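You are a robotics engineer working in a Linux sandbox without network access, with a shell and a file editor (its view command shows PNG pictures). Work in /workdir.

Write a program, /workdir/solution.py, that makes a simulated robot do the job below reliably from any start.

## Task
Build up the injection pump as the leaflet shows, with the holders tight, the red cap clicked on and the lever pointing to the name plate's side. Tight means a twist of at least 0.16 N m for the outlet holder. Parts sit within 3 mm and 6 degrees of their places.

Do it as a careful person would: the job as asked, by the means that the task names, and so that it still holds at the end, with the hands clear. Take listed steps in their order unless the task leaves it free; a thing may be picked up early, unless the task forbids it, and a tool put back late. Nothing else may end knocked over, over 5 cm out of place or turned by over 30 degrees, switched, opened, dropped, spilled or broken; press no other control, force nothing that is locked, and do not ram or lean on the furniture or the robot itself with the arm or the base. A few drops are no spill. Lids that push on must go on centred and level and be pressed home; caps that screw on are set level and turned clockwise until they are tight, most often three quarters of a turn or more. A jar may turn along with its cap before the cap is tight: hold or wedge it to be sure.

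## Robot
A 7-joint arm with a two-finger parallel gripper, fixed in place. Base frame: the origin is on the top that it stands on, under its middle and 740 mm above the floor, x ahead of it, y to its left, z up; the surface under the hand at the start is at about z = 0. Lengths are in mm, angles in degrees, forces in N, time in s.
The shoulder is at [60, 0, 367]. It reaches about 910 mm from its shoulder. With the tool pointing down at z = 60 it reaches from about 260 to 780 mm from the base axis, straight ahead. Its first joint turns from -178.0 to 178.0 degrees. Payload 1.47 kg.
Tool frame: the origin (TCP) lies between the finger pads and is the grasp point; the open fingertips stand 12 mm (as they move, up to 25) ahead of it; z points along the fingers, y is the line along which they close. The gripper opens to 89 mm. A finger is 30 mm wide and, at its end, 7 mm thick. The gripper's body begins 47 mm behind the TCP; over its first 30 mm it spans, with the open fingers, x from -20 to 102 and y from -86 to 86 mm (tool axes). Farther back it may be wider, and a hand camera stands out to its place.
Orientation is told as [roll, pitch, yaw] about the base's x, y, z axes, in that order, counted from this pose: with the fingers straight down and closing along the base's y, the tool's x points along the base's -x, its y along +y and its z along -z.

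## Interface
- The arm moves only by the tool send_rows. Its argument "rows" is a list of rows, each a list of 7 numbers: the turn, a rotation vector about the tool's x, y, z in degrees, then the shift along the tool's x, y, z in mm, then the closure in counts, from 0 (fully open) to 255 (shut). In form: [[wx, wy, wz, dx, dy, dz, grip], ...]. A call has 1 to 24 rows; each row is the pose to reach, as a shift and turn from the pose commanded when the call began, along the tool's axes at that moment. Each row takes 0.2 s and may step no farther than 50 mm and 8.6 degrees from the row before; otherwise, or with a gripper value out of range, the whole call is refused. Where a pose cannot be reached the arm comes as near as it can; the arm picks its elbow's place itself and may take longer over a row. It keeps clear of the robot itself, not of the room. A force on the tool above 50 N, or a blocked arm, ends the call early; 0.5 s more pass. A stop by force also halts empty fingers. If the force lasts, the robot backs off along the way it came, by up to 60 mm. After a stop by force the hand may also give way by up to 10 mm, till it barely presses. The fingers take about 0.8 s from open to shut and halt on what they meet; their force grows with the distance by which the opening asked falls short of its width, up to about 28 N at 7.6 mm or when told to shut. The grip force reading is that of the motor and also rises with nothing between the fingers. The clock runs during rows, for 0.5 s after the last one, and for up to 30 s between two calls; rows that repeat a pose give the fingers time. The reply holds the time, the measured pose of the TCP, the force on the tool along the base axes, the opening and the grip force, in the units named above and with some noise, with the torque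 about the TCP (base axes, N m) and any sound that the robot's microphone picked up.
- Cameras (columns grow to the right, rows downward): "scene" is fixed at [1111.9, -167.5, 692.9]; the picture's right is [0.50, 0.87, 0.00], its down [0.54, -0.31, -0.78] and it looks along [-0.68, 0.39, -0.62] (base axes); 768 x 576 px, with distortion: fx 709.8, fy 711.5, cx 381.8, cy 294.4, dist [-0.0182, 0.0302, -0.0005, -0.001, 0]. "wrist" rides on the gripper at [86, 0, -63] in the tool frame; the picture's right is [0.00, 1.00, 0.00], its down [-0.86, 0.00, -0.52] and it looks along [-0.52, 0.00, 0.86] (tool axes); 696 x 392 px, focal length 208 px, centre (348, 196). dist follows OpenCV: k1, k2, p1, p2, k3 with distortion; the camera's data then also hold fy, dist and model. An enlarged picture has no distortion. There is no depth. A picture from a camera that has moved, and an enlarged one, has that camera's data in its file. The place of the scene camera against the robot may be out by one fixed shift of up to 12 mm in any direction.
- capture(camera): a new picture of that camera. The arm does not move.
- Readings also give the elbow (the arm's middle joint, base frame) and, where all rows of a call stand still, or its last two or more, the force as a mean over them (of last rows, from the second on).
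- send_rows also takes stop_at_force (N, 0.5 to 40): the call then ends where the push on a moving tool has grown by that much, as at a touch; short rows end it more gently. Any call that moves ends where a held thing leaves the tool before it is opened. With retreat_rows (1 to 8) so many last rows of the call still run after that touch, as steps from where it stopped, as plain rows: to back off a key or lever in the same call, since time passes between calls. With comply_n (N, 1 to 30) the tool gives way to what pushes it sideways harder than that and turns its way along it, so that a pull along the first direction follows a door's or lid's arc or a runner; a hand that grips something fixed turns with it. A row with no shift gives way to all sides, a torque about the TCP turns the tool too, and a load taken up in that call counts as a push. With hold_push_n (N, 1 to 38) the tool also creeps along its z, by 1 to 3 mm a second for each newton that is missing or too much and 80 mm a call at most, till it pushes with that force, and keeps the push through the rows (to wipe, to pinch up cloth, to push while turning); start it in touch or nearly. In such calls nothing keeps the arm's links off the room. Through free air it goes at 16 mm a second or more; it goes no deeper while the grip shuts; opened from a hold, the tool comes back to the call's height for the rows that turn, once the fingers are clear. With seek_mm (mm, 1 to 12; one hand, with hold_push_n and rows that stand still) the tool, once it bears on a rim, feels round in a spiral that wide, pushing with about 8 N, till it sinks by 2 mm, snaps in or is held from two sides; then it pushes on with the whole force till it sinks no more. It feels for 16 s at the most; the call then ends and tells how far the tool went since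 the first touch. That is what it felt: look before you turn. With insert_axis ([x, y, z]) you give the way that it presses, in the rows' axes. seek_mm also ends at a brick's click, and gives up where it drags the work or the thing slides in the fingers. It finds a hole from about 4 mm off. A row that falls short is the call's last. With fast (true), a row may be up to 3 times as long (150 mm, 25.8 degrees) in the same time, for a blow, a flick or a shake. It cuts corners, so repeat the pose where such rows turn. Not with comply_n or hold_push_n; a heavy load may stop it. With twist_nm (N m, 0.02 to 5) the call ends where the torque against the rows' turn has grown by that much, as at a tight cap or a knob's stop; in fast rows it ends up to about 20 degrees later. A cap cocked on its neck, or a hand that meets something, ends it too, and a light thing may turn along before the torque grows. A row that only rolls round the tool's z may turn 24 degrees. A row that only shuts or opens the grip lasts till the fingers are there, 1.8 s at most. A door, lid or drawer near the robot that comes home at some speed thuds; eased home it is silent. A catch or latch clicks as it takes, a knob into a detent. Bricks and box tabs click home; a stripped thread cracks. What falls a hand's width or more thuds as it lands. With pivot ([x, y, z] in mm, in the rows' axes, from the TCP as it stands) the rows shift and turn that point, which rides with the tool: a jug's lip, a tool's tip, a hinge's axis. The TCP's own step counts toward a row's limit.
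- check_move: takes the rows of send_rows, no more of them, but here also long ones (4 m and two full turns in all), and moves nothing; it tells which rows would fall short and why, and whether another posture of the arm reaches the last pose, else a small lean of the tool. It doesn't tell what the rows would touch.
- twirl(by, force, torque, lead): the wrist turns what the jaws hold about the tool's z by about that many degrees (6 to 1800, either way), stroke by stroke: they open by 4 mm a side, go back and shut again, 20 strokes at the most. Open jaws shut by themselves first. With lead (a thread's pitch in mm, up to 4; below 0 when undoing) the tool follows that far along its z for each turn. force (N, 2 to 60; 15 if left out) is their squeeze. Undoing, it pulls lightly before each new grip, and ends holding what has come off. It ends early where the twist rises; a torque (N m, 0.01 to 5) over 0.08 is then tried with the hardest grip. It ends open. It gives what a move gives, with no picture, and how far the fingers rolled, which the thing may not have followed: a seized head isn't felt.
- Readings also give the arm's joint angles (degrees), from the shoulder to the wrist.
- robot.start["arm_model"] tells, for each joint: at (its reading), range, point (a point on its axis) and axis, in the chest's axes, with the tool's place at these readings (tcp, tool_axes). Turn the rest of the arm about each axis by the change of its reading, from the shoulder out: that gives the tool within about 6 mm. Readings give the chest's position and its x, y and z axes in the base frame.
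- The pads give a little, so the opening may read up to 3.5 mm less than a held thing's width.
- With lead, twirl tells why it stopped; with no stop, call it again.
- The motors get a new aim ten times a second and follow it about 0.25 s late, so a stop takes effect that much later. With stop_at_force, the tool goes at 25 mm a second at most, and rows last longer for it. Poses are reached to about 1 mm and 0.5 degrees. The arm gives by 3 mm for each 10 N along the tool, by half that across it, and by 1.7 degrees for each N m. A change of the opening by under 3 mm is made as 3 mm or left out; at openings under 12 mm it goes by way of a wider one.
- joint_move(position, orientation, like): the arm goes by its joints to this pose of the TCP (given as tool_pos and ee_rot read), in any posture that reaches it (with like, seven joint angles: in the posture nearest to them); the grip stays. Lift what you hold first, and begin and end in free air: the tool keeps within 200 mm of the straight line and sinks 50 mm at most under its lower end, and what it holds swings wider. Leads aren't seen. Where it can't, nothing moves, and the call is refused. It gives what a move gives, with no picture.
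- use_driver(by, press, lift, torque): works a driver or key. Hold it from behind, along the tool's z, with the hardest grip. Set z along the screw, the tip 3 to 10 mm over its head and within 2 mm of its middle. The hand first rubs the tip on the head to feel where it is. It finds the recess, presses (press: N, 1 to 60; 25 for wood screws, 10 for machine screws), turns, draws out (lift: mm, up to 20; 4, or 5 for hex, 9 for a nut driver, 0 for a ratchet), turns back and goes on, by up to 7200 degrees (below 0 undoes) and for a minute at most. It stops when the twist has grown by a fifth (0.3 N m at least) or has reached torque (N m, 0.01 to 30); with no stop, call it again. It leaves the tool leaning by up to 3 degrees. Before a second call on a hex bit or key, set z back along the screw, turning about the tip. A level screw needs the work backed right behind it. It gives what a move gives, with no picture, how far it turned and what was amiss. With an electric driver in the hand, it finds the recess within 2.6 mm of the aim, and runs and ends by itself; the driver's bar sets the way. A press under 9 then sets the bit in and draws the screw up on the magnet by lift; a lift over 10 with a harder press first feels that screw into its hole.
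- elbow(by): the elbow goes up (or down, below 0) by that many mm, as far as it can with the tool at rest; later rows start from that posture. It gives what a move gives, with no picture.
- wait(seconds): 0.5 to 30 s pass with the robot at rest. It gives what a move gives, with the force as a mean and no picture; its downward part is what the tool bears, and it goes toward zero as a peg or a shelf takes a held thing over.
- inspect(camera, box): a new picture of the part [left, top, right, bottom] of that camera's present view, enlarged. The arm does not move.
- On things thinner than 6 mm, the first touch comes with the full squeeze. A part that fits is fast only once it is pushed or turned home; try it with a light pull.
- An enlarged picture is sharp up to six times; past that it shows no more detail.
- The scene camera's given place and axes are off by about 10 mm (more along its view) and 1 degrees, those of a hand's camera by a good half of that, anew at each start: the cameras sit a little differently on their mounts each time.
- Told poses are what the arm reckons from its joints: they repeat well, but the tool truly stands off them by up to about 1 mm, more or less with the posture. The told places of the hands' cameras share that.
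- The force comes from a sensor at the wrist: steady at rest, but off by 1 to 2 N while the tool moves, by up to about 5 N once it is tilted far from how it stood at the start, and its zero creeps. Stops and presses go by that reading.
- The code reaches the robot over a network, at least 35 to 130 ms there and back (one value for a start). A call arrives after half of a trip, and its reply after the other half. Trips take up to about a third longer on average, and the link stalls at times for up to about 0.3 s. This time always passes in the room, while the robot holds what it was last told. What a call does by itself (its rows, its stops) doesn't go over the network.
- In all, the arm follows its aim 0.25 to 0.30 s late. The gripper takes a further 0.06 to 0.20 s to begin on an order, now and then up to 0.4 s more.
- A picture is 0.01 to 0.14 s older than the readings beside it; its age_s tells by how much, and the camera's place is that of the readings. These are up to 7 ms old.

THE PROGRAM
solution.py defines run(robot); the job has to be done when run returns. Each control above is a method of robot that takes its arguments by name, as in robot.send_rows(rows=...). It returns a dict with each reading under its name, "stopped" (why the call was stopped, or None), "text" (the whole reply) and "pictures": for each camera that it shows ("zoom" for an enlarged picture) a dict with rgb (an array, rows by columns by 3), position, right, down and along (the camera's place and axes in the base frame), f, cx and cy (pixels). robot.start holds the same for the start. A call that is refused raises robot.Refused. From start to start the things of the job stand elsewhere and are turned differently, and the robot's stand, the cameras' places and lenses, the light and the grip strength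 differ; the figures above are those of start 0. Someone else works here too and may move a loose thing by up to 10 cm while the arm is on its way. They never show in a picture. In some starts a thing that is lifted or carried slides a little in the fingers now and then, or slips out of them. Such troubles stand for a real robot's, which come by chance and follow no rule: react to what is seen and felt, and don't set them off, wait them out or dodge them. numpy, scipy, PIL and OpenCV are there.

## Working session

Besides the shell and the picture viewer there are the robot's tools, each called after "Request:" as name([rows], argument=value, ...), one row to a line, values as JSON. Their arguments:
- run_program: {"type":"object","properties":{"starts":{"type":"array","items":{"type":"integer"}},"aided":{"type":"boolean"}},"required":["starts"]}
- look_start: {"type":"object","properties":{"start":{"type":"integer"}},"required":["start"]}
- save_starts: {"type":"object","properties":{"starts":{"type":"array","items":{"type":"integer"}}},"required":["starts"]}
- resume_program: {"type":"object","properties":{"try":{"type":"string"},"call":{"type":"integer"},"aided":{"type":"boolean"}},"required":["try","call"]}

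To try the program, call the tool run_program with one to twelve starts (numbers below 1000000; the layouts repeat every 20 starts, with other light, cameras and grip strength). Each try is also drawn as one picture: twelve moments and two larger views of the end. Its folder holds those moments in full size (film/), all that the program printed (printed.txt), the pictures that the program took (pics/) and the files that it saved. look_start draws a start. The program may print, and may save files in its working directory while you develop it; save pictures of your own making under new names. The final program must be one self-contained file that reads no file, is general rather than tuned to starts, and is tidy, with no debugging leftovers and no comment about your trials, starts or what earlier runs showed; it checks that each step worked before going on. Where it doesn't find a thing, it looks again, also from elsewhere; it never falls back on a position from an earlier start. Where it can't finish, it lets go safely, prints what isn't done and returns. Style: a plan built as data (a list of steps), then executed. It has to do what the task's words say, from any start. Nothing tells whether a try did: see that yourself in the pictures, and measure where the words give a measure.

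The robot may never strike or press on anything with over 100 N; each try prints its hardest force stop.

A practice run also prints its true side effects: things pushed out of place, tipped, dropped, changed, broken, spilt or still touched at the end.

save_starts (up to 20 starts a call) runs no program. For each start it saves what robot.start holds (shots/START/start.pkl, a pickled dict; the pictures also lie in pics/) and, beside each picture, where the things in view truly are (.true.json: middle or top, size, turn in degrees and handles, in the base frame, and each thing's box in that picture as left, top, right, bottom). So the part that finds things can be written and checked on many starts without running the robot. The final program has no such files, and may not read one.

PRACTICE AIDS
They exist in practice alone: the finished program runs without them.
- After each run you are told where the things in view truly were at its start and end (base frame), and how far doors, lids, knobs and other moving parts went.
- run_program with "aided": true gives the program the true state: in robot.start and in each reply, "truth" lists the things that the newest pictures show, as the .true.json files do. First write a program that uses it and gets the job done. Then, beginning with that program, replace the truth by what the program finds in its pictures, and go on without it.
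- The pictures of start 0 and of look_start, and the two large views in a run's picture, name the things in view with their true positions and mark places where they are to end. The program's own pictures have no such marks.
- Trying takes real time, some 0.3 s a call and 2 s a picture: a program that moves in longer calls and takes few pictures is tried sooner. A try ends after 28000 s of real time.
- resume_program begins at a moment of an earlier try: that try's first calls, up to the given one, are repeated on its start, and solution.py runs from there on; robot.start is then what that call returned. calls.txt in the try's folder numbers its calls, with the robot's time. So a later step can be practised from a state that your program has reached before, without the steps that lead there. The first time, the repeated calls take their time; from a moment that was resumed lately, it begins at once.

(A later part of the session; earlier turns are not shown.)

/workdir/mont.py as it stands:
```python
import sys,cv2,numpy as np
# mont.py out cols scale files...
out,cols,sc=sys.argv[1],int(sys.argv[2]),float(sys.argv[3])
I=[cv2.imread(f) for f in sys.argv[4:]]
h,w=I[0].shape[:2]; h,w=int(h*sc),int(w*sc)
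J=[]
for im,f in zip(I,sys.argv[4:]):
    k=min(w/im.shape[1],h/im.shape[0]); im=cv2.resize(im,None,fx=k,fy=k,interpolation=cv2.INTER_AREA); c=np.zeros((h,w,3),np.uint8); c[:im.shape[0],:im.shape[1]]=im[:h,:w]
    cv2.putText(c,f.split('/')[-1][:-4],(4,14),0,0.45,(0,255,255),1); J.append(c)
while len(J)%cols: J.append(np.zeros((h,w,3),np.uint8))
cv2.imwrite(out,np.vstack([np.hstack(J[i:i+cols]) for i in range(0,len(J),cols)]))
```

Request:
run_program(starts=[0])

```text
start 0: the program crashed; ended at 78 s after 66 calls; force stops 0; side effects: fip holder0 is still touched; picture: runs/009_start0/film.png
truly, at the start (base frame, mm): pumping element middle [610.0, 71.0, 26.0], turned 35.0 degrees; delivery valve middle [590.0, 325.0, 53.0], turned 0.0 degrees; delivery spring middle [590.0, 275.0, 57.0], turned 0.0 degrees; pumping element middle [754.0, 206.0, 26.0], turned 20.0 degrees; delivery valve middle [640.0, 325.0, 53.0], turned 0.0 degrees; delivery spring middle [640.0, 275.0, 57.0], turned 0.0 degrees; pumping element middle [441.0, 223.0, 26.0], turned -107.0 degrees; delivery valve middle [690.0, 325.0, 53.0], turned 0.0 degrees; delivery spring middle [690.0, 275.0, 57.0], turned 0.0 degrees; dipstick middle [751.0, 393.0, 8.0], turned -147.0 degrees; speed lever middle [194.0, 123.0, 8.0], turned 140.0 degrees; outlet holder middle [407.0, 44.0, 17.0], turned 89.0 degrees; outlet holder middle [311.0, 201.0, 17.0], turned 50.0 degrees; outlet holder middle [518.0, 408.0, 17.0], turned 94.0 degrees; breather cap middle [443.0, 427.0, 10.0], turned -33.0 degrees; pump parts block middle [640.0, 300.0, 27.0], turned 0.0 degrees
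truly, at the end (base frame, mm): pumping element middle [398.0, 325.0, 95.0], turned 35.0 degrees; delivery valve middle [399.0, 325.0, 128.0], turned 0.0 degrees; delivery spring middle [399.0, 325.0, 144.0], turned 0.0 degrees; pumping element middle [754.0, 206.0, 26.0], turned 20.0 degrees; delivery valve middle [640.0, 325.0, 53.0], turned 0.0 degrees; delivery spring middle [640.0, 275.0, 57.0], turned 0.0 degrees; pumping element middle [441.0, 223.0, 26.0], turned -107.0 degrees; delivery valve middle [690.0, 325.0, 53.0], turned 0.0 degrees; delivery spring middle [690.0, 275.0, 57.0], turned 0.0 degrees; dipstick middle [751.0, 393.0, 8.0], turned -147.0 degrees; speed lever middle [194.0, 123.0, 8.0], turned 140.0 degrees; outlet holder middle [407.0, 43.0, 185.0], turned 87.0 degrees; outlet holder middle [311.0, 201.0, 17.0], turned 50.0 degrees; outlet holder middle [518.0, 408.0, 17.0], turned 94.0 degrees; breather cap middle [443.0, 427.0, 10.0], turned -33.0 degrees; pump parts block middle [640.0, 300.0, 27.0], turned 0.0 degrees
.4, 200.7] F[-0.2, 0.1, -0.2] T[-0.02, -0.03, 0.0] w22.8 g28 []
jm [107.2, 29.2, -66.0, 125.6, 36.8, 48.0, 137.7]
val in [398.5 325.  147.7] stopped in row 6: the force on the tool changed by as much as was asked; the commanded pose now lies on the row's line, as far along as the tool got t43 p[398.6, 324.7, 148.8] F[-0.4, 0.0, 0.9] T[-0.03, -0.01, 0.0] w22.8 g28 ["stopped in row 6: the force on the tool changed by as much as was asked; the commanded pose now lies on the row's line, as far along as the tool got"]
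val open None t45 p[398.6, 324.7, 148.7] F[-0.1, 0.2, 0.2] T[-0.03, -0.02, 0.0] w32.5 g0 []
jm [63.5, 47.8, -45.8, 93.8, 39.7, 55.9, 123.8]
spr grip None t55 p[591.3, 274.7, 77.5] F[-0.2, 0.3, 0.2] T[-0.03, -0.02, 0.0] w16.0 g28 []
spr lift None t56 p[589.7, 275.0, 200.5] F[-0.3, 0.0, 0.0] T[0.0, -0.05, 0.01] w16.0 g28 []
jm [109.8, 27.1, -69.1, 125.4, 34.2, 49.4, 139.2]
spr in [398.5 325.  163.8] None t64 p[399.5, 325.9, 164.3] F[-1.9, 0.1, 7.8] T[0.04, 0.02, 0.02] w16.0 g27 []
spr open None t65 p[399.5, 325.5, 164.2] F[-0.2, 0.0, 0.3] T[-0.01, -0.04, 0.02] w26.0 g0 []
jm [95.5, 50.4, -60.0, 135.3, 9.9, 46.0, 116.9]
hol grip None t76 p[407.8, 68.6, 30.5] F[0.9, 0.3, 2.0] T[-0.13, -0.06, 0.09] w31.2 g28 []
hol lift None t78 p[407.0, 68.2, 199.2] F[-0.2, 0.9, -2.3] T[-0.03, -0.02, 0.08] w31.2 g28 []
Traceback (most recent call last):
  File "solution.py", line 76, in run
    place(P+94*Z+Y@pp,Y@Rp,31,'hol',61,P+110*Z)
    ~~~~~^^^^^^^^^^^^^^^^^^^^^^^^^^^^^^^^^^^^^^
  File "solution.py", line 61, in place
    jm(a,p+(h+25)*Z,R,like); a.go(p+(h+4)*Z,R); a.go(p+(h+4)*Z,R); a.call('wait',seconds=0.5)
    ~~^^^^^^^^^^^^^^^^^^^^^
  File "solution.py", line 52, in jm
    a.call('joint_move',position=list(map(float,p)),orientation=R2rpy(R),**k); a.call('wait',seconds=0.5); print('jm',a.last['joint angles'])
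    ~~~~~~^^^^^^^^^^^^^^^^^^^^^^^^^^^^^^^^^^^^^^^^^^^^^^^^^^^^^^^^^^^^^^^^^^^
  File "solution.py", line 12, in call
    t=time.time(); r=getattr(s.r,name)(**k)
                     ~~~~~~~~~~~~~~~~~^^^^^
Refused: it found no way there; nothing moved
```

```bash
cd /workdir; ls; cat base.py
```

```text
base.py
meas.py
mont.py
my
pics
rev.py
runs
shots
solution.py
start0
t1.py
t2.py
t3.py
t4.py
t5.py
t6.py
t7.py
t8.py
t9.py
import numpy as np, time, pickle
from scipy.spatial.transform import Rotation as Rot
from PIL import Image
R0=np.diag([-1.,1,-1])
def rpy2R(a): return Rot.from_euler('xyz',a,degrees=True).as_matrix()@R0
def R2rpy(R): return Rot.from_matrix(R@R0).as_euler('xyz',degrees=True).tolist()
class Arm:
    def __init__(s,robot):
        s.r=robot; s.last=robot.start; s.grip=0; s.log=[]
    def pose(s): return np.array(s.last['tool_pos'],float), rpy2R(s.last['ee_rot'])
    def call(s,name,show=False,**k):
        t=time.time(); r=getattr(s.r,name)(**k)
        if 'tool_pos' in r: s.last=r
        if show: print(name,'%.2fs'%(time.time()-t),r['text'].replace('\n',' | '),list(r.get('pictures',{})))
        return r
    def go(s,p,R=None,grip=None,step=40,astep=7,show=False,**k):
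        if grip is not None: s.grip=grip
        for _ in range(10):
            p0,Ra=s.pose()
            if R is None: R=Ra
            d=Ra.T@(np.array(p)-p0); w=Rot.from_matrix(Ra.T@R).as_rotvec(degrees=True)
            n=max(1,int(np.ceil(max(np.linalg.norm(d)/step,np.linalg.norm(w)/astep))))
            rows=[[*(w*i/n),*(d*i/n),s.grip] for i in range(1,min(n,24)+1)]
            r=s.call('send_rows',show,rows=[[float(x) for x in q] for q in rows],**k)
            if n<=24 or r['stopped']: return r
    def snap(s,name,cam='wrist',box=None):
        r=s.r.capture(camera=cam) if box is None else s.r.inspect(camera=cam,box=[float(b) for b in box])
        p=dict(list(r['pictures'].values())[0]); p['tool_pos']=s.last['tool_pos'];p['ee_rot']=s.last['ee_rot'];p['grip_width']=s.last['grip_width']
        p['joints']=s.last['joint angles']
        pickle.dump(p,open(name+'.pkl','wb')); Image.fromarray(p['rgb']).save(name+'.png'); return p
def proj(c,P):
    d=np.asarray(P,float)-c['position']; z=d@c['along']
    return np.stack([c['cx']+c['f']*(d@c['right'])/z,c['cy']+c.get('fy',c['f'])*(d@c['down'])/z],-1)
def wcam(a):
    p,R=a.pose()
    return dict(position=p+R@[86,0,-63],right=R@[0,1,0],down=R@[-.8555,0,-.5178],along=R@[-.5178,0,.8555],f=208,cx=348,cy=196)
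def look(a,name,P,half,cam=None):
    c=wcam(a) if cam is None else cam
    u=proj(c,P); z=(np.array(P)-c['position'])@c['along']; h=half*c['f']/z
    W,H=(696,392) if cam is None else (768,576)
    b=[max(0,u[0]-h*W/H),max(0,u[1]-h),min(W,u[0]+h*W/H),min(H,u[1]+h)]
    return a.snap(name,'wrist' if cam is None else 'scene',b)
def aim(a,P,d,yaw,pitch,roll=0,dirn=[-.25,0,.968]):
    R=Rot.from_euler('z',yaw,degrees=True).as_matrix()@rpy2R([roll,pitch,0])
    p=np.array(P)-R@(np.array([86,0,-63])+d*np.array(dirn))
    r=a.call('joint_move',position=p.tolist(),orientation=R2rpy(R)); a.call('wait',seconds=0.5); print(np.round(p),r['stopped'],a.last['joint angles'])
def tip(w): return np.sqrt(55**2-(w/2-9)**2)-29.7
def cnt(w): return float(np.clip(255*(1-w/88.9),0,255))
def brief(r): return '%s t%.0f p%s F%s T%s w%.1f g%.0f %s'%(r['stopped'],r['time'],r['tool_pos'],r['contact_force'],r['torque'],r['grip_width'],r['grasp_force'],[l for l in r['text'].split('\n') if not l.split(':')[0] in ('time','tool_pos','ee_rot','contact_force','torque','grip_width','grasp_force','joint angles','elbow','chest position','chest axes',"joints allow a turn about the tool's z of",'mean force')])
def jm(a,p,R,like=None):
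    k={} if like is None else dict(like=like)
    a.call('joint_move',position=list(map(float,p)),orientation=R2rpy(R),**k); a.call('wait',seconds=0.5); print('jm',a.last['joint angles'])
def ori(yaw,pitch): return Rot.from_euler('z',yaw,degrees=True).as_matrix()@rpy2R([0,pitch,0])
```

```bash
cd /workdir; cat meas.py; cat rev.py; cat solution.py | head -150
```

```text
from base import *
import cv2
from scipy.optimize import least_squares
np.set_printoptions(precision=3,suppress=True,linewidth=170)
def L(n,d='runs/006_start0/'):
    c=pickle.load(open(d+n+'.pkl','rb')); c['name']=n
    c['img']=cv2.GaussianBlur(c['rgb'].astype(np.float32),(0,0),0.8); return c
MOUNT=np.array([[0,1,0],[-.8556,0,-.5176],[-.5176,0,.8556]]).T
def cam(c,corr,src='cam'):
    if src=='cam': R=np.array([c['right'],c['down'],c['along']]).T; p=c['position']
    else: Rt=rpy2R(c['ee_rot']); R=Rt@MOUNT; p=c['tool_pos']+Rt@[86,0,-63]
    return R@Rot.from_rotvec(corr[3:6],degrees=True).as_matrix(), p+R@corr[:3], c['f']*(1+(corr[6] if len(corr)>6 else 0)/100)
def pr(c,K,P):
    q=(P-K[1])@K[0]; return q[...,:2]/q[...,2:]*K[2]+[c['cx']+OFF,c['cy']+OFF]
OFF=-0.5
def circ(ctr,r,n=48):
    a=np.linspace(0,2*np.pi,n,endpoint=False)+0.03; e=np.c_[np.cos(a),np.sin(a),0*a]
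    return ctr+r*e, np.c_[-np.sin(a),np.cos(a),0*a], e
def edges(c,uv,n,reach,pol=0):
    s=np.arange(-int(reach)-1,int(reach)+2); t=np.c_[-n[:,1],n[:,0]]
    prof=0
    for k in (-1.5,0,1.5):
        m=(uv[:,None]+s[None,:,None]*n[:,None]+k*t[:,None]).astype(np.float32)
        prof=prof+cv2.remap(c['img'],m[...,0],m[...,1],cv2.INTER_LINEAR,borderMode=cv2.BORDER_REPLICATE)/3
    g=(prof[:,2:]-prof[:,:-2])/2
    g=np.linalg.norm(g,axis=2) if not pol else np.maximum(pol*g.mean(2),0)
    pk=(g[:,1:-1]>=g[:,2:])&(g[:,1:-1]>=g[:,:-2])
    sc=np.where(pk,g[:,1:-1]*np.exp(-0.5*(s[2:-2]/(0.7*reach))**2),0); i=sc.argmax(1)+1; j=np.arange(len(i))
    a,b,d=g[j,i-1],g[j,i],g[j,i+1]; off=s[1:-1][i]+np.clip(0.5*(a-d)/np.minimum(a-2*b+d,-1e-6),-1,1)
    H,W=c['img'].shape[:2]; ok=(sc.max(1)>1.5)&(uv[:,0]>3)&(uv[:,0]<W-4)&(uv[:,1]>3)&(uv[:,1]<H-4)
    return off,ok
def fit(x,model,reaches,prior=None):
    """model(x) -> list of (view,K,P,T,pol)"""
    for reach in reaches:
        C=[]
        for c,K,P,T,pol in model(x):
            uv=pr(c,K,P); t=pr(c,K,P+0.05*T)-uv; t/=np.linalg.norm(t,axis=1,keepdims=True)+1e-12; n=np.c_[t[:,1],-t[:,0]]
            ppm=K[2]/np.mean((P-K[1])@K[0][:,2])
            off,ok=edges(c,uv,n,max(2.5,reach*ppm),pol); C.append((n,(n*uv).sum(1)+off,ok,ppm))
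        def res(x,split=False):
            r=[((n*pr(c,K,P)).sum(1)-d)[ok]/ppm for (c,K,P,T,_),(n,d,ok,ppm) in zip(model(x),C)]
            return r if split else np.concatenate(r+([prior(x)] if prior else []))
        x=least_squares(res,x,loss='cauchy',f_scale=max(reach/3,0.1),max_nfev=15).x
    return x,res(x,True)
def draw(c,K,Ps,col=(0,255,0),im=None):
    im=c['rgb'][:,:,::-1].copy() if im is None else im
    for u in pr(c,K,Ps): 
        if abs(u).max()<5000: cv2.circle(im,(int(round(u[0])),int(round(u[1]))),1,col,-1)
    return im
from meas import *
CORR=np.array([3.269,0.784,8.275,-0.181,0.322,0.099])
def inside(prof,Q):
    r=np.hypot(Q[...,0],Q[...,1]);z=Q[...,2];ins=np.zeros(r.shape,bool)
    for (r0,z0),(r1,z1) in zip(prof,np.roll(prof,-1,0)):
        if abs(z0-z1)>1e-9: ins^=((z0>z)!=(z1>z))&(r<r0+(z-z0)*(r1-r0)/(z1-z0))
    return ins
def rev_edges(prof,eye,n=40,ref=None):
    ref=prof if ref is None else ref
    P=[];T=[]
    for (r,z),q in zip(prof,ref):
        if q[0]>0: p,t,_=circ(np.array([0,0,z]),r,n);P.append(p);T.append(t)
    rho=np.hypot(*eye[:2]);ph=np.arctan2(eye[1],eye[0])
    for (r0,z0),(r1,z1),dd in zip(prof[:-1],prof[1:],np.diff(ref,axis=0)):
        if dd[1]>3.0+1e-6 and abs(dd[0])<1e-6:
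            for s in (-1,1):
                a=ph+s*np.arccos(min(1,r0/rho)); z=z0+(z1-z0)*np.linspace(.08,.92,10)
                P.append(np.c_[0*z+r0*np.cos(a),0*z+r0*np.sin(a),z]);T.append(np.tile([0,0,1.],(10,1)))
    return np.vstack(P),np.vstack(T)
def visible(prof,P,eye):
    d=eye-P;d/=np.linalg.norm(d,axis=1,keepdims=True); s=np.r_[0.15,0.4,np.arange(0.8,70,0.7)]
    return ~inside(prof,P[:,None]+s[None,:,None]*d[:,None]).any(1)
def fitshape(names,x,shape,posef,reaches=(2,1.2,.7,.4,.3),w=1.0,out='my/a.png',extra=None,d='runs/006_start0/',corr=CORR):
    V=[L(n,d) if isinstance(n,str) else n for n in names]; x=np.array(x,float); n0=len(x); x0=x.copy(); REF=np.array(shape(x),float)
    x=np.r_[x,np.zeros(2*len(V))]
    def K_(x,i,c):
        cc=corr.copy(); cc[:2]+=x[n0+2*i:n0+2*i+2]; return cam(c,cc,'tool') if c['rgb'].shape[1]==696 else cam(c,cc-corr,'cam')
    for reach in reaches:
        M=[]
        for i,c in enumerate(V):
            K=K_(x,i,c);R,p=posef(x);prof=np.array(shape(x),float);eye=R.T@(K[1]-p);P,T=rev_edges(prof,eye,ref=REF);m=visible(prof,P,eye)
            if extra: m&=extra(P)
            M.append(m)
        def model(x):
            o=[];R,p=posef(x);prof=np.array(shape(x),float)
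            for i,c in enumerate(V):
                K=K_(x,i,c);P,T=rev_edges(prof,R.T@(K[1]-p),ref=REF);o.append((c,K,P[M[i]]@R.T+p,T[M[i]]@R.T,0))
            return o
        x,r=fit(x,model,[reach],lambda x:np.r_[(x[:n0]-x0)*0.02*w,x[n0:]*0.2])
    print(x[:n0],'shifts',x[n0:],'mad',np.median(abs(np.concatenate(r))))
    I=[cv2.resize(draw(c,K,P),(696,392)) for c,K,P,T,_ in model(x)][:4]
    while len(I)<4: I.append(0*I[0])
    cv2.imwrite(out,np.vstack([np.hstack(I[:2]),np.hstack(I[2:4])]))
    return x
up=lambda x:(np.eye(3),np.array(x[:3]))
def lying(x):
    R=Rot.from_euler('zyz',[0,x[3],x[4]],degrees=True).as_matrix(); return R,np.array(x[:3])
def onz(c,u,z,corr=CORR):
    R,p,f=cam(c,corr,'tool'); d=R@[(u[0]-c['cx']+.5)/f,(u[1]-c['cy']+.5)/f,1]; return p+d*(z-p[2])/d[2]
def tri(obs,corr=CORR):
    M0=np.zeros((3,3));b=np.zeros(3)
    for c,u in obs:
        R,p,f=cam(c,corr,'tool'); d=R@[(u[0]-c['cx']+.5)/f,(u[1]-c['cy']+.5)/f,1]; d/=np.linalg.norm(d)
        M=np.eye(3)-np.outer(d,d);M0+=M;b+=M@p
    return np.linalg.solve(M0,b)
import numpy as np, time, pickle
from scipy.spatial.transform import Rotation as Rot
from PIL import Image
R0=np.diag([-1.,1,-1])
def rpy2R(a): return Rot.from_euler('xyz',a,degrees=True).as_matrix()@R0
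def R2rpy(R): return Rot.from_matrix(R@R0).as_euler('xyz',degrees=True).tolist()
class Arm:
    def __init__(s,robot):
        s.r=robot; s.last=robot.start; s.grip=0; s.log=[]
    def pose(s): return np.array(s.last['tool_pos'],float), rpy2R(s.last['ee_rot'])
    def call(s,name,show=False,**k):
        t=time.time(); r=getattr(s.r,name)(**k)
        if 'tool_pos' in r: s.last=r
        if show: print(name,'%.2fs'%(time.time()-t),r['text'].replace('\n',' | '),list(r.get('pictures',{})))
        return r
    def go(s,p,R=None,grip=None,step=40,astep=7,show=False,**k):
        if grip is not None: s.grip=grip
        for _ in range(10):
            p0,Ra=s.pose()
            if R is None: R=Ra
            d=Ra.T@(np.array(p)-p0); w=Rot.from_matrix(Ra.T@R).as_rotvec(degrees=True)
            n=max(1,int(np.ceil(max(np.linalg.norm(d)/step,np.linalg.norm(w)/astep))))
            rows=[[*(w*i/n),*(d*i/n),s.grip] for i in range(1,min(n,24)+1)]
            r=s.call('send_rows',show,rows=[[float(x) for x in q] for q in rows],**k)
            if n<=24 or r['stopped']: return r
    def snap(s,name,cam='wrist',box=None):
        r=s.r.capture(camera=cam) if box is None else s.r.inspect(camera=cam,box=[float(b) for b in box])
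        p=dict(list(r['pictures'].values())[0]); p['tool_pos']=s.last['tool_pos'];p['ee_rot']=s.last['ee_rot'];p['grip_width']=s.last['grip_width']
        p['joints']=s.last['joint angles']
        pickle.dump(p,open(name+'.pkl','wb')); Image.fromarray(p['rgb']).save(name+'.png'); return p
def proj(c,P):
    d=np.asarray(P,float)-c['position']; z=d@c['along']
    return np.stack([c['cx']+c['f']*(d@c['right'])/z,c['cy']+c.get('fy',c['f'])*(d@c['down'])/z],-1)
def wcam(a):
    p,R=a.pose()
    return dict(position=p+R@[86,0,-63],right=R@[0,1,0],down=R@[-.8555,0,-.5178],along=R@[-.5178,0,.8555],f=208,cx=348,cy=196)
def look(a,name,P,half,cam=None):
    c=wcam(a) if cam is None else cam
    u=proj(c,P); z=(np.array(P)-c['position'])@c['along']; h=half*c['f']/z
    W,H=(696,392) if cam is None else (768,576)
    b=[max(0,u[0]-h*W/H),max(0,u[1]-h),min(W,u[0]+h*W/H),min(H,u[1]+h)]
    return a.snap(name,'wrist' if cam is None else 'scene',b)
def aim(a,P,d,yaw,pitch,roll=0,dirn=[-.25,0,.968]):
    R=Rot.from_euler('z',yaw,degrees=True).as_matrix()@rpy2R([roll,pitch,0])
    p=np.array(P)-R@(np.array([86,0,-63])+d*np.array(dirn))
    r=a.call('joint_move',position=p.tolist(),orientation=R2rpy(R)); a.call('wait',seconds=0.5); print(np.round(p),r['stopped'],a.last['joint angles'])
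def tip(w): return np.sqrt(55**2-(w/2-9)**2)-29.7
def cnt(w): return float(np.clip(255*(1-w/88.9),0,255))
def brief(r): return '%s t%.0f p%s F%s T%s w%.1f g%.0f %s'%(r['stopped'],r['time'],r['tool_pos'],r['contact_force'],r['torque'],r['grip_width'],r['grasp_force'],[l for l in r['text'].split('\n') if not l.split(':')[0] in ('time','tool_pos','ee_rot','contact_force','torque','grip_width','grasp_force','joint angles','elbow','chest position','chest axes',"joints allow a turn about the tool's z of",'mean force')])
def jm(a,p,R,like=None):
    k={} if like is None else dict(like=like)
    a.call('joint_move',position=list(map(float,p)),orientation=R2rpy(R),**k); a.call('wait',seconds=0.5); print('jm',a.last['joint angles'])
def ori(yaw,pitch): return Rot.from_euler('z',yaw,degrees=True).as_matrix()@rpy2R([0,pitch,0])
def run(robot):
    a=Arm(robot); Z=np.array([0,0,1.]); sc=robot.start['pictures']['scene']
    def pick(p,R,w,name,like=None):
        a.go(a.pose()[0],grip=cnt(w+10))
        jm(a,p+70*Z,R,like); a.go(p+10*Z,R); a.go(p,R); a.go(p,R); r=a.go(p,R,grip=255); print(name,'grip',brief(r))
        r=a.go(p+[0,0,200-p[2]],R); print(name,'lift',brief(r)); return r
    def place(p,R,w,name,h,seat,like=None,F=10,rel=True):
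        jm(a,p+(h+25)*Z,R,like); a.go(p+(h+4)*Z,R); a.go(p+(h+4)*Z,R); a.call('wait',seconds=0.5)
        look(a,name+'_hover',np.array(seat)+(h+10)*Z,40)
        r=a.go(p-3*Z,R,step=3,stop_at_force=F,comply_n=2); print(name,'in',np.round(p,1),brief(r))
        if not rel: return
        r=a.go(a.pose()[0],grip=cnt(w+10)); print(name,'open',brief(r))
        a.go(a.pose()[0]+50*Z); a.call('wait',seconds=0.5);look(a,name+'_done',np.array(seat)+10*Z,40)
    R=ori(60,0);P=np.array([398.5,325,0])
    pick(np.array([610.1,71.1,39.5+tip(23)]),R,23,'ele'); place(P+(108+tip(23))*Z,R,23,'ele',38,P+106*Z)
    pick(np.array([590.5,324.7,48+tip(23)]),R,23,'val'); place(P+(122.5+tip(23))*Z,R,23,'val',9,P+120*Z)
    pick(np.array([590.2,274.6,52+tip(16)]),R,16,'spr'); place(P+(138.5+tip(16))*Z,R,16,'spr',11,P+132*Z)
    H=Rot.from_euler('zyz',[0,96.6,89.4],degrees=True).as_matrix(); o=np.array([407.07,4.04,21.0])
    R=ori(89.4,45); g=o+H@[0,0,54]; p=g-R@[0,0,tip(31)-10]; p[2]+=1.5-min((p+R@[x,0,tip(31)])[2] for x in (-15,15))
    pick(p,R,31,'hol')
    Rp=H.T@R; pp=H.T@(p-o); 
    d=-Rp[:,2]; Y=Rot.from_euler('z',np.radians(-100)-np.arctan2(d[1],d[0])).as_matrix()
    place(P+94*Z+Y@pp,Y@Rp,31,'hol',61,P+110*Z)
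    look(a,'hol_scene',P+140*Z,70,sc)
    jm(a,P+230*Z,ori(100,0),[40,10,0,120,0,60,120]); a.call('wait',seconds=0.5); look(a,'hol_top',P+160*Z,40)
    a.go(P+(155+tip(30))*Z,ori(100,0),step=4,stop_at_force=8)
    for i in range(5):
        r=a.call('twirl',by=360,force=25,torque=0.25,lead=1.5); print(brief(r),r['ee_rot'],r['joint angles'])
        look(a,'tw%d'%i,P+130*Z,60,sc)
        if 'twist' in r['text'] and r['stopped']: break
```

View /workdir/start0/pics/000_scene.png

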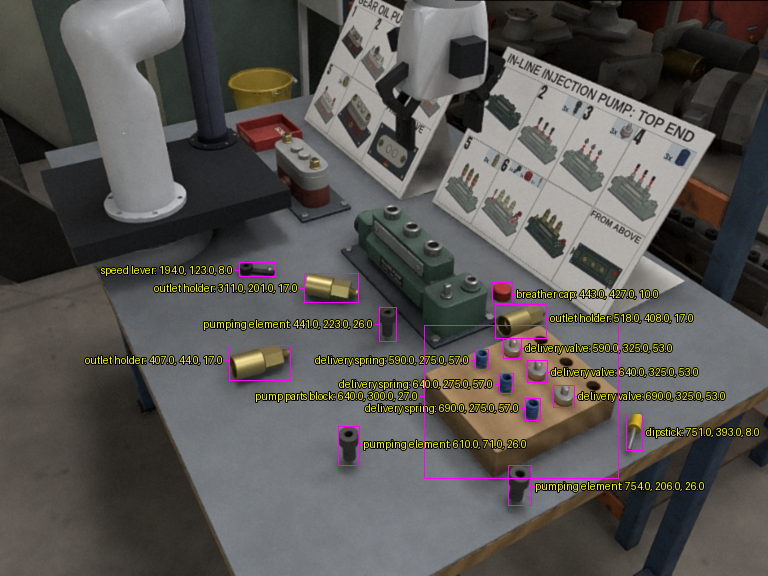

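```bash
cd /workdir; cat shots/3/pics/*scene*.true.json | head -c 2500; echo; ls shots/3/pics runs runs/009_start0 my; python3 - <<'E'
import pickle
s=pickle.load(open('shots/3/start.pkl','rb'))
print(s.keys()); print(s['arm_model']); print(s['text'])
for k,v in s['pictures'].items(): print(k,{a:b for a,b in v.items() if a!='rgb'})
E
```

```text
{"time_s": 0.0, "things": [{"name": "pumping element", "centre": [239.0, -363.0, 10.0], "size": [23.0, 23.0, 52.0], "yaw": -89.0, "tilt": 82, "foot_top_z": [-10.0, 29.0], "box": [316, 327, 344, 344]}, {"name": "delivery valve", "centre": [330.0, -615.0, 53.0], "size": [23.0, 23.0, 32.0], "yaw": -90.0, "tilt": 0, "foot_top_z": [37.0, 69.0], "box": [465, 353, 480, 369]}, {"name": "delivery spring", "centre": [280.0, -616.0, 57.0], "size": [16.0, 16.0, 22.0], "yaw": -90.0, "tilt": 0, "foot_top_z": [46.0, 68.0], "box": [445, 366, 456, 382]}, {"name": "pumping element", "centre": [433.0, -745.0, 26.0], "size": [23.0, 23.0, 52.0], "yaw": -93.0, "tilt": 0, "foot_top_z": [0.0, 52.0], "box": [570, 368, 586, 398]}, {"name": "delivery valve", "centre": [330.0, -665.0, 53.0], "size": [23.0, 23.0, 32.0], "yaw": -90.0, "tilt": 0, "foot_top_z": [37.0, 69.0], "box": [489, 367, 504, 385]}, {"name": "delivery spring", "centre": [280.0, -666.0, 57.0], "size": [16.0, 16.0, 22.0], "yaw": -90.0, "tilt": 0, "foot_top_z": [46.0, 68.0], "box": [469, 381, 481, 398]}, {"name": "pumping element", "centre": [394.0, -533.0, 26.0], "size": [23.0, 23.0, 52.0], "yaw": 38.0, "tilt": 0, "foot_top_z": [0.0, 52.0], "box": [456, 317, 470, 346]}, {"name": "delivery valve", "centre": [331.0, -715.0, 53.0], "size": [23.0, 23.0, 32.0], "yaw": -90.0, "tilt": 0, "foot_top_z": [37.0, 69.0], "box": [513, 384, 529, 402]}, {"name": "delivery spring", "centre": [281.0, -716.0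, 57.0], "size": [16.0, 16.0, 22.0], "yaw": -90.0, "tilt": 0, "foot_top_z": [46.0, 68.0], "box": [494, 398, 506, 415]}, {"name": "dipstick", "centre": [273.0, -552.0, 8.0], "size": [16.0, 16.0, 64.0], "yaw": -89.0, "tilt": 94, "foot_top_z": [-3.0, 20.0], "box": [402, 367, 433, 392]}, {"name": "speed lever", "centre": [149.0, -351.0, 8.0], "size": [22.0, 57.0, 16.0], "yaw": 80.0, "tilt": 0, "foot_top_z": [0.0, 16.0], "box": [270, 344, 303, 365]}, {"name": "outlet holder", "centre": [153.0, -452.0, 17.0], "size": [34.0, 34.0, 80.0], "yaw": -73.0, "tilt": 97, "foot_top_z": [-5.0, 38.0], "box": [298, 359, 346, 393]}, {"name": "outlet holder", "centre": [49.0, -253.0, 17.0], "size": [34.0, 34.0, 80.0], "yaw": 177.0, "tilt": 97, "foot_top_z": [-5.0, 38.0], "box": [182, 329, 230, 364]}, {"name": "outlet holder", "centre": [57.0, -574.0, 17.0], "size": [34.0, 34.0, 80.0], "yaw": -90.0, "tilt": 97, "foot_top_z": [-5.0, 38.0], "box": [298, 425, 343, 471]}, {"name": "breather cap", "centre": [221.0, -223.0, 10.0], "size": [29.0, 29.0, 19.0], "y
my:
a.png
b.png
c.png
corr0.npy
d.png
e.png
f.png
g.png
m0.png
m1.png
m2.png
m3.png
m4.png

runs:
002_start3
003_start0
004_start0
005_start0
006_start0
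007_start0
008_start0
009_start0

runs/009_start0:
calls.txt
ele_done.pkl
ele_done.png
ele_hover.pkl
ele_hover.png
film
film.png
pics
printed.txt
solution.py
spr_done.pkl
spr_done.png
spr_hover.pkl
spr_hover.png
val_done.pkl
val_done.png
val_hover.pkl
val_hover.png

shots/3/pics:
000_scene.json
000_scene.png
000_scene.true.json
000_wrist.json
000_wrist.png
000_wrist.true.json
dict_keys(['stopped', 'text', 'time', 'tool_pos', 'ee_rot', 'contact_force', 'torque', 'grip_width', 'grasp_force', 'joint angles', 'elbow', 'chest position', 'chest axes', 'pictures', 'arm_model'])
{'at': [-84.96, -15.29, 5.33, 138.47, 1.66, 56.8, 99.25], 'range': [[-175.0, 175.0], [-116.0, 118.0], [-175.0, 175.0], [-3.0, 181.0], [-175.0, 175.0], [-95.0, 178.0], [-175.0, 175.0]], 'point': [[60.0, 0.0, 0.0], [60.0, 0.0, 0.0], [53.2, 77.0, 282.7], [62.5, 27.1, 296.5], [117.7, -297.1, 173.5], [117.7, -297.1, 173.5], [129.9, -372.1, 76.5]], 'axis': [[0.0, 0.0, 1.0], [0.9961, 0.0878, 0.0], [-0.0232, 0.2626, 0.9646], [0.984, 0.1766, -0.0245], [0.1346, -0.8255, -0.5481], [0.9869, 0.1611, -0.0003], [-0.0004, 0.0006, -1.0]], 'slides': [False, False, False, False, False, False, False], 'tcp': [129.8, -372.0, -73.3], 'tool_axes': [[-1.0, -0.0003, 0.0004], [-0.0003, 1.0, 0.0006], [-0.0004, 0.0006, -1.0]]}
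time: 0.0
tool_pos: [129.9, -372.1, 293.7]
ee_rot: [0.0, 0.0, 0.0]
contact_force: [0.0, -0.1, 0.0]
torque: [0.01, 0.0, 0.0]
grip_width: 88.8
grasp_force: 0.0
joint angles: [-85.0, -15.3, 5.3, 138.5, 1.7, 56.8, 99.3]
elbow: [61.9, 27.1, 662.8]
chest position: [-0.0, -0.0, 367.0]
chest axes: [[1.0, 0.0, 0.0], [0.0, 1.0, 0.0], [0.0, 0.0, 1.0]]
scene {'position': array([ -369.5, -1218.4,   857.4]), 'right': array([ 0.7538, -0.657 ,  0.    ]), 'down': array([-0.3786, -0.4344, -0.8173]), 'along': array([ 0.537 ,  0.6161, -0.5762]), 'f': 755.5, 'cx': 381.8, 'cy': 294.4, 'fy': 757.4, 'dist': array([-0.0182,  0.0302, -0.0005, -0.001 ,  0.    ]), 'model': 'radial', 'age_s': 0.022}
wrist {'position': array([  44.7, -372.2,  356.9]), 'right': array([-7.0e-04,  1.0e+00, -1.1e-03]), 'down': array([0.8555, 0.0011, 0.5179]), 'along': array([ 5.179e-01, -5.000e-04, -8.555e-01]), 'f': 208.0, 'cx': 348.0, 'cy': 196.0, 'age_s': 0.039}
```

```bash
cd /workdir; python3 mont.py my/all_a.png 4 0.6 $(for i in 1 2 3 4 5 6 7 8 9 10 11 12; do ls shots/$i/pics/*scene.png; done); cat runs/009_start0/printed.txt | tail -30
```

```text
spr lift None t56 p[589.7, 275.0, 200.5] F[-0.3, 0.0, 0.0] T[0.0, -0.05, 0.01] w16.0 g28 []
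jm [109.8, 27.1, -69.1, 125.4, 34.2, 49.4, 139.2]
spr in [398.5 325.  163.8] None t64 p[399.5, 325.9, 164.3] F[-1.9, 0.1, 7.8] T[0.04, 0.02, 0.02] w16.0 g27 []
spr open None t65 p[399.5, 325.5, 164.2] F[-0.2, 0.0, 0.3] T[-0.01, -0.04, 0.02] w26.0 g0 []
jm [95.5, 50.4, -60.0, 135.3, 9.9, 46.0, 116.9]
hol grip None t76 p[407.8, 68.6, 30.5] F[0.9, 0.3, 2.0] T[-0.13, -0.06, 0.09] w31.2 g28 []
hol lift None t78 p[407.0, 68.2, 199.2] F[-0.2, 0.9, -2.3] T[-0.03, -0.02, 0.08] w31.2 g28 []
Traceback (most recent call last):
  File "solution.py", line 76, in run
    place(P+94*Z+Y@pp,Y@Rp,31,'hol',61,P+110*Z)
    ~~~~~^^^^^^^^^^^^^^^^^^^^^^^^^^^^^^^^^^^^^^
  File "solution.py", line 61, in place
    jm(a,p+(h+25)*Z,R,like); a.go(p+(h+4)*Z,R); a.go(p+(h+4)*Z,R); a.call('wait',seconds=0.5)
    ~~^^^^^^^^^^^^^^^^^^^^^
  File "solution.py", line 52, in jm
    a.call('joint_move',position=list(map(float,p)),orientation=R2rpy(R),**k); a.call('wait',seconds=0.5); print('jm',a.last['joint angles'])
    ~~~~~~^^^^^^^^^^^^^^^^^^^^^^^^^^^^^^^^^^^^^^^^^^^^^^^^^^^^^^^^^^^^^^^^^^^
  File "solution.py", line 12, in call
    t=time.time(); r=getattr(s.r,name)(**k)
                     ~~~~~~~~~~~~~~~~~^^^^^
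Refused: it found no way there; nothing moved
```

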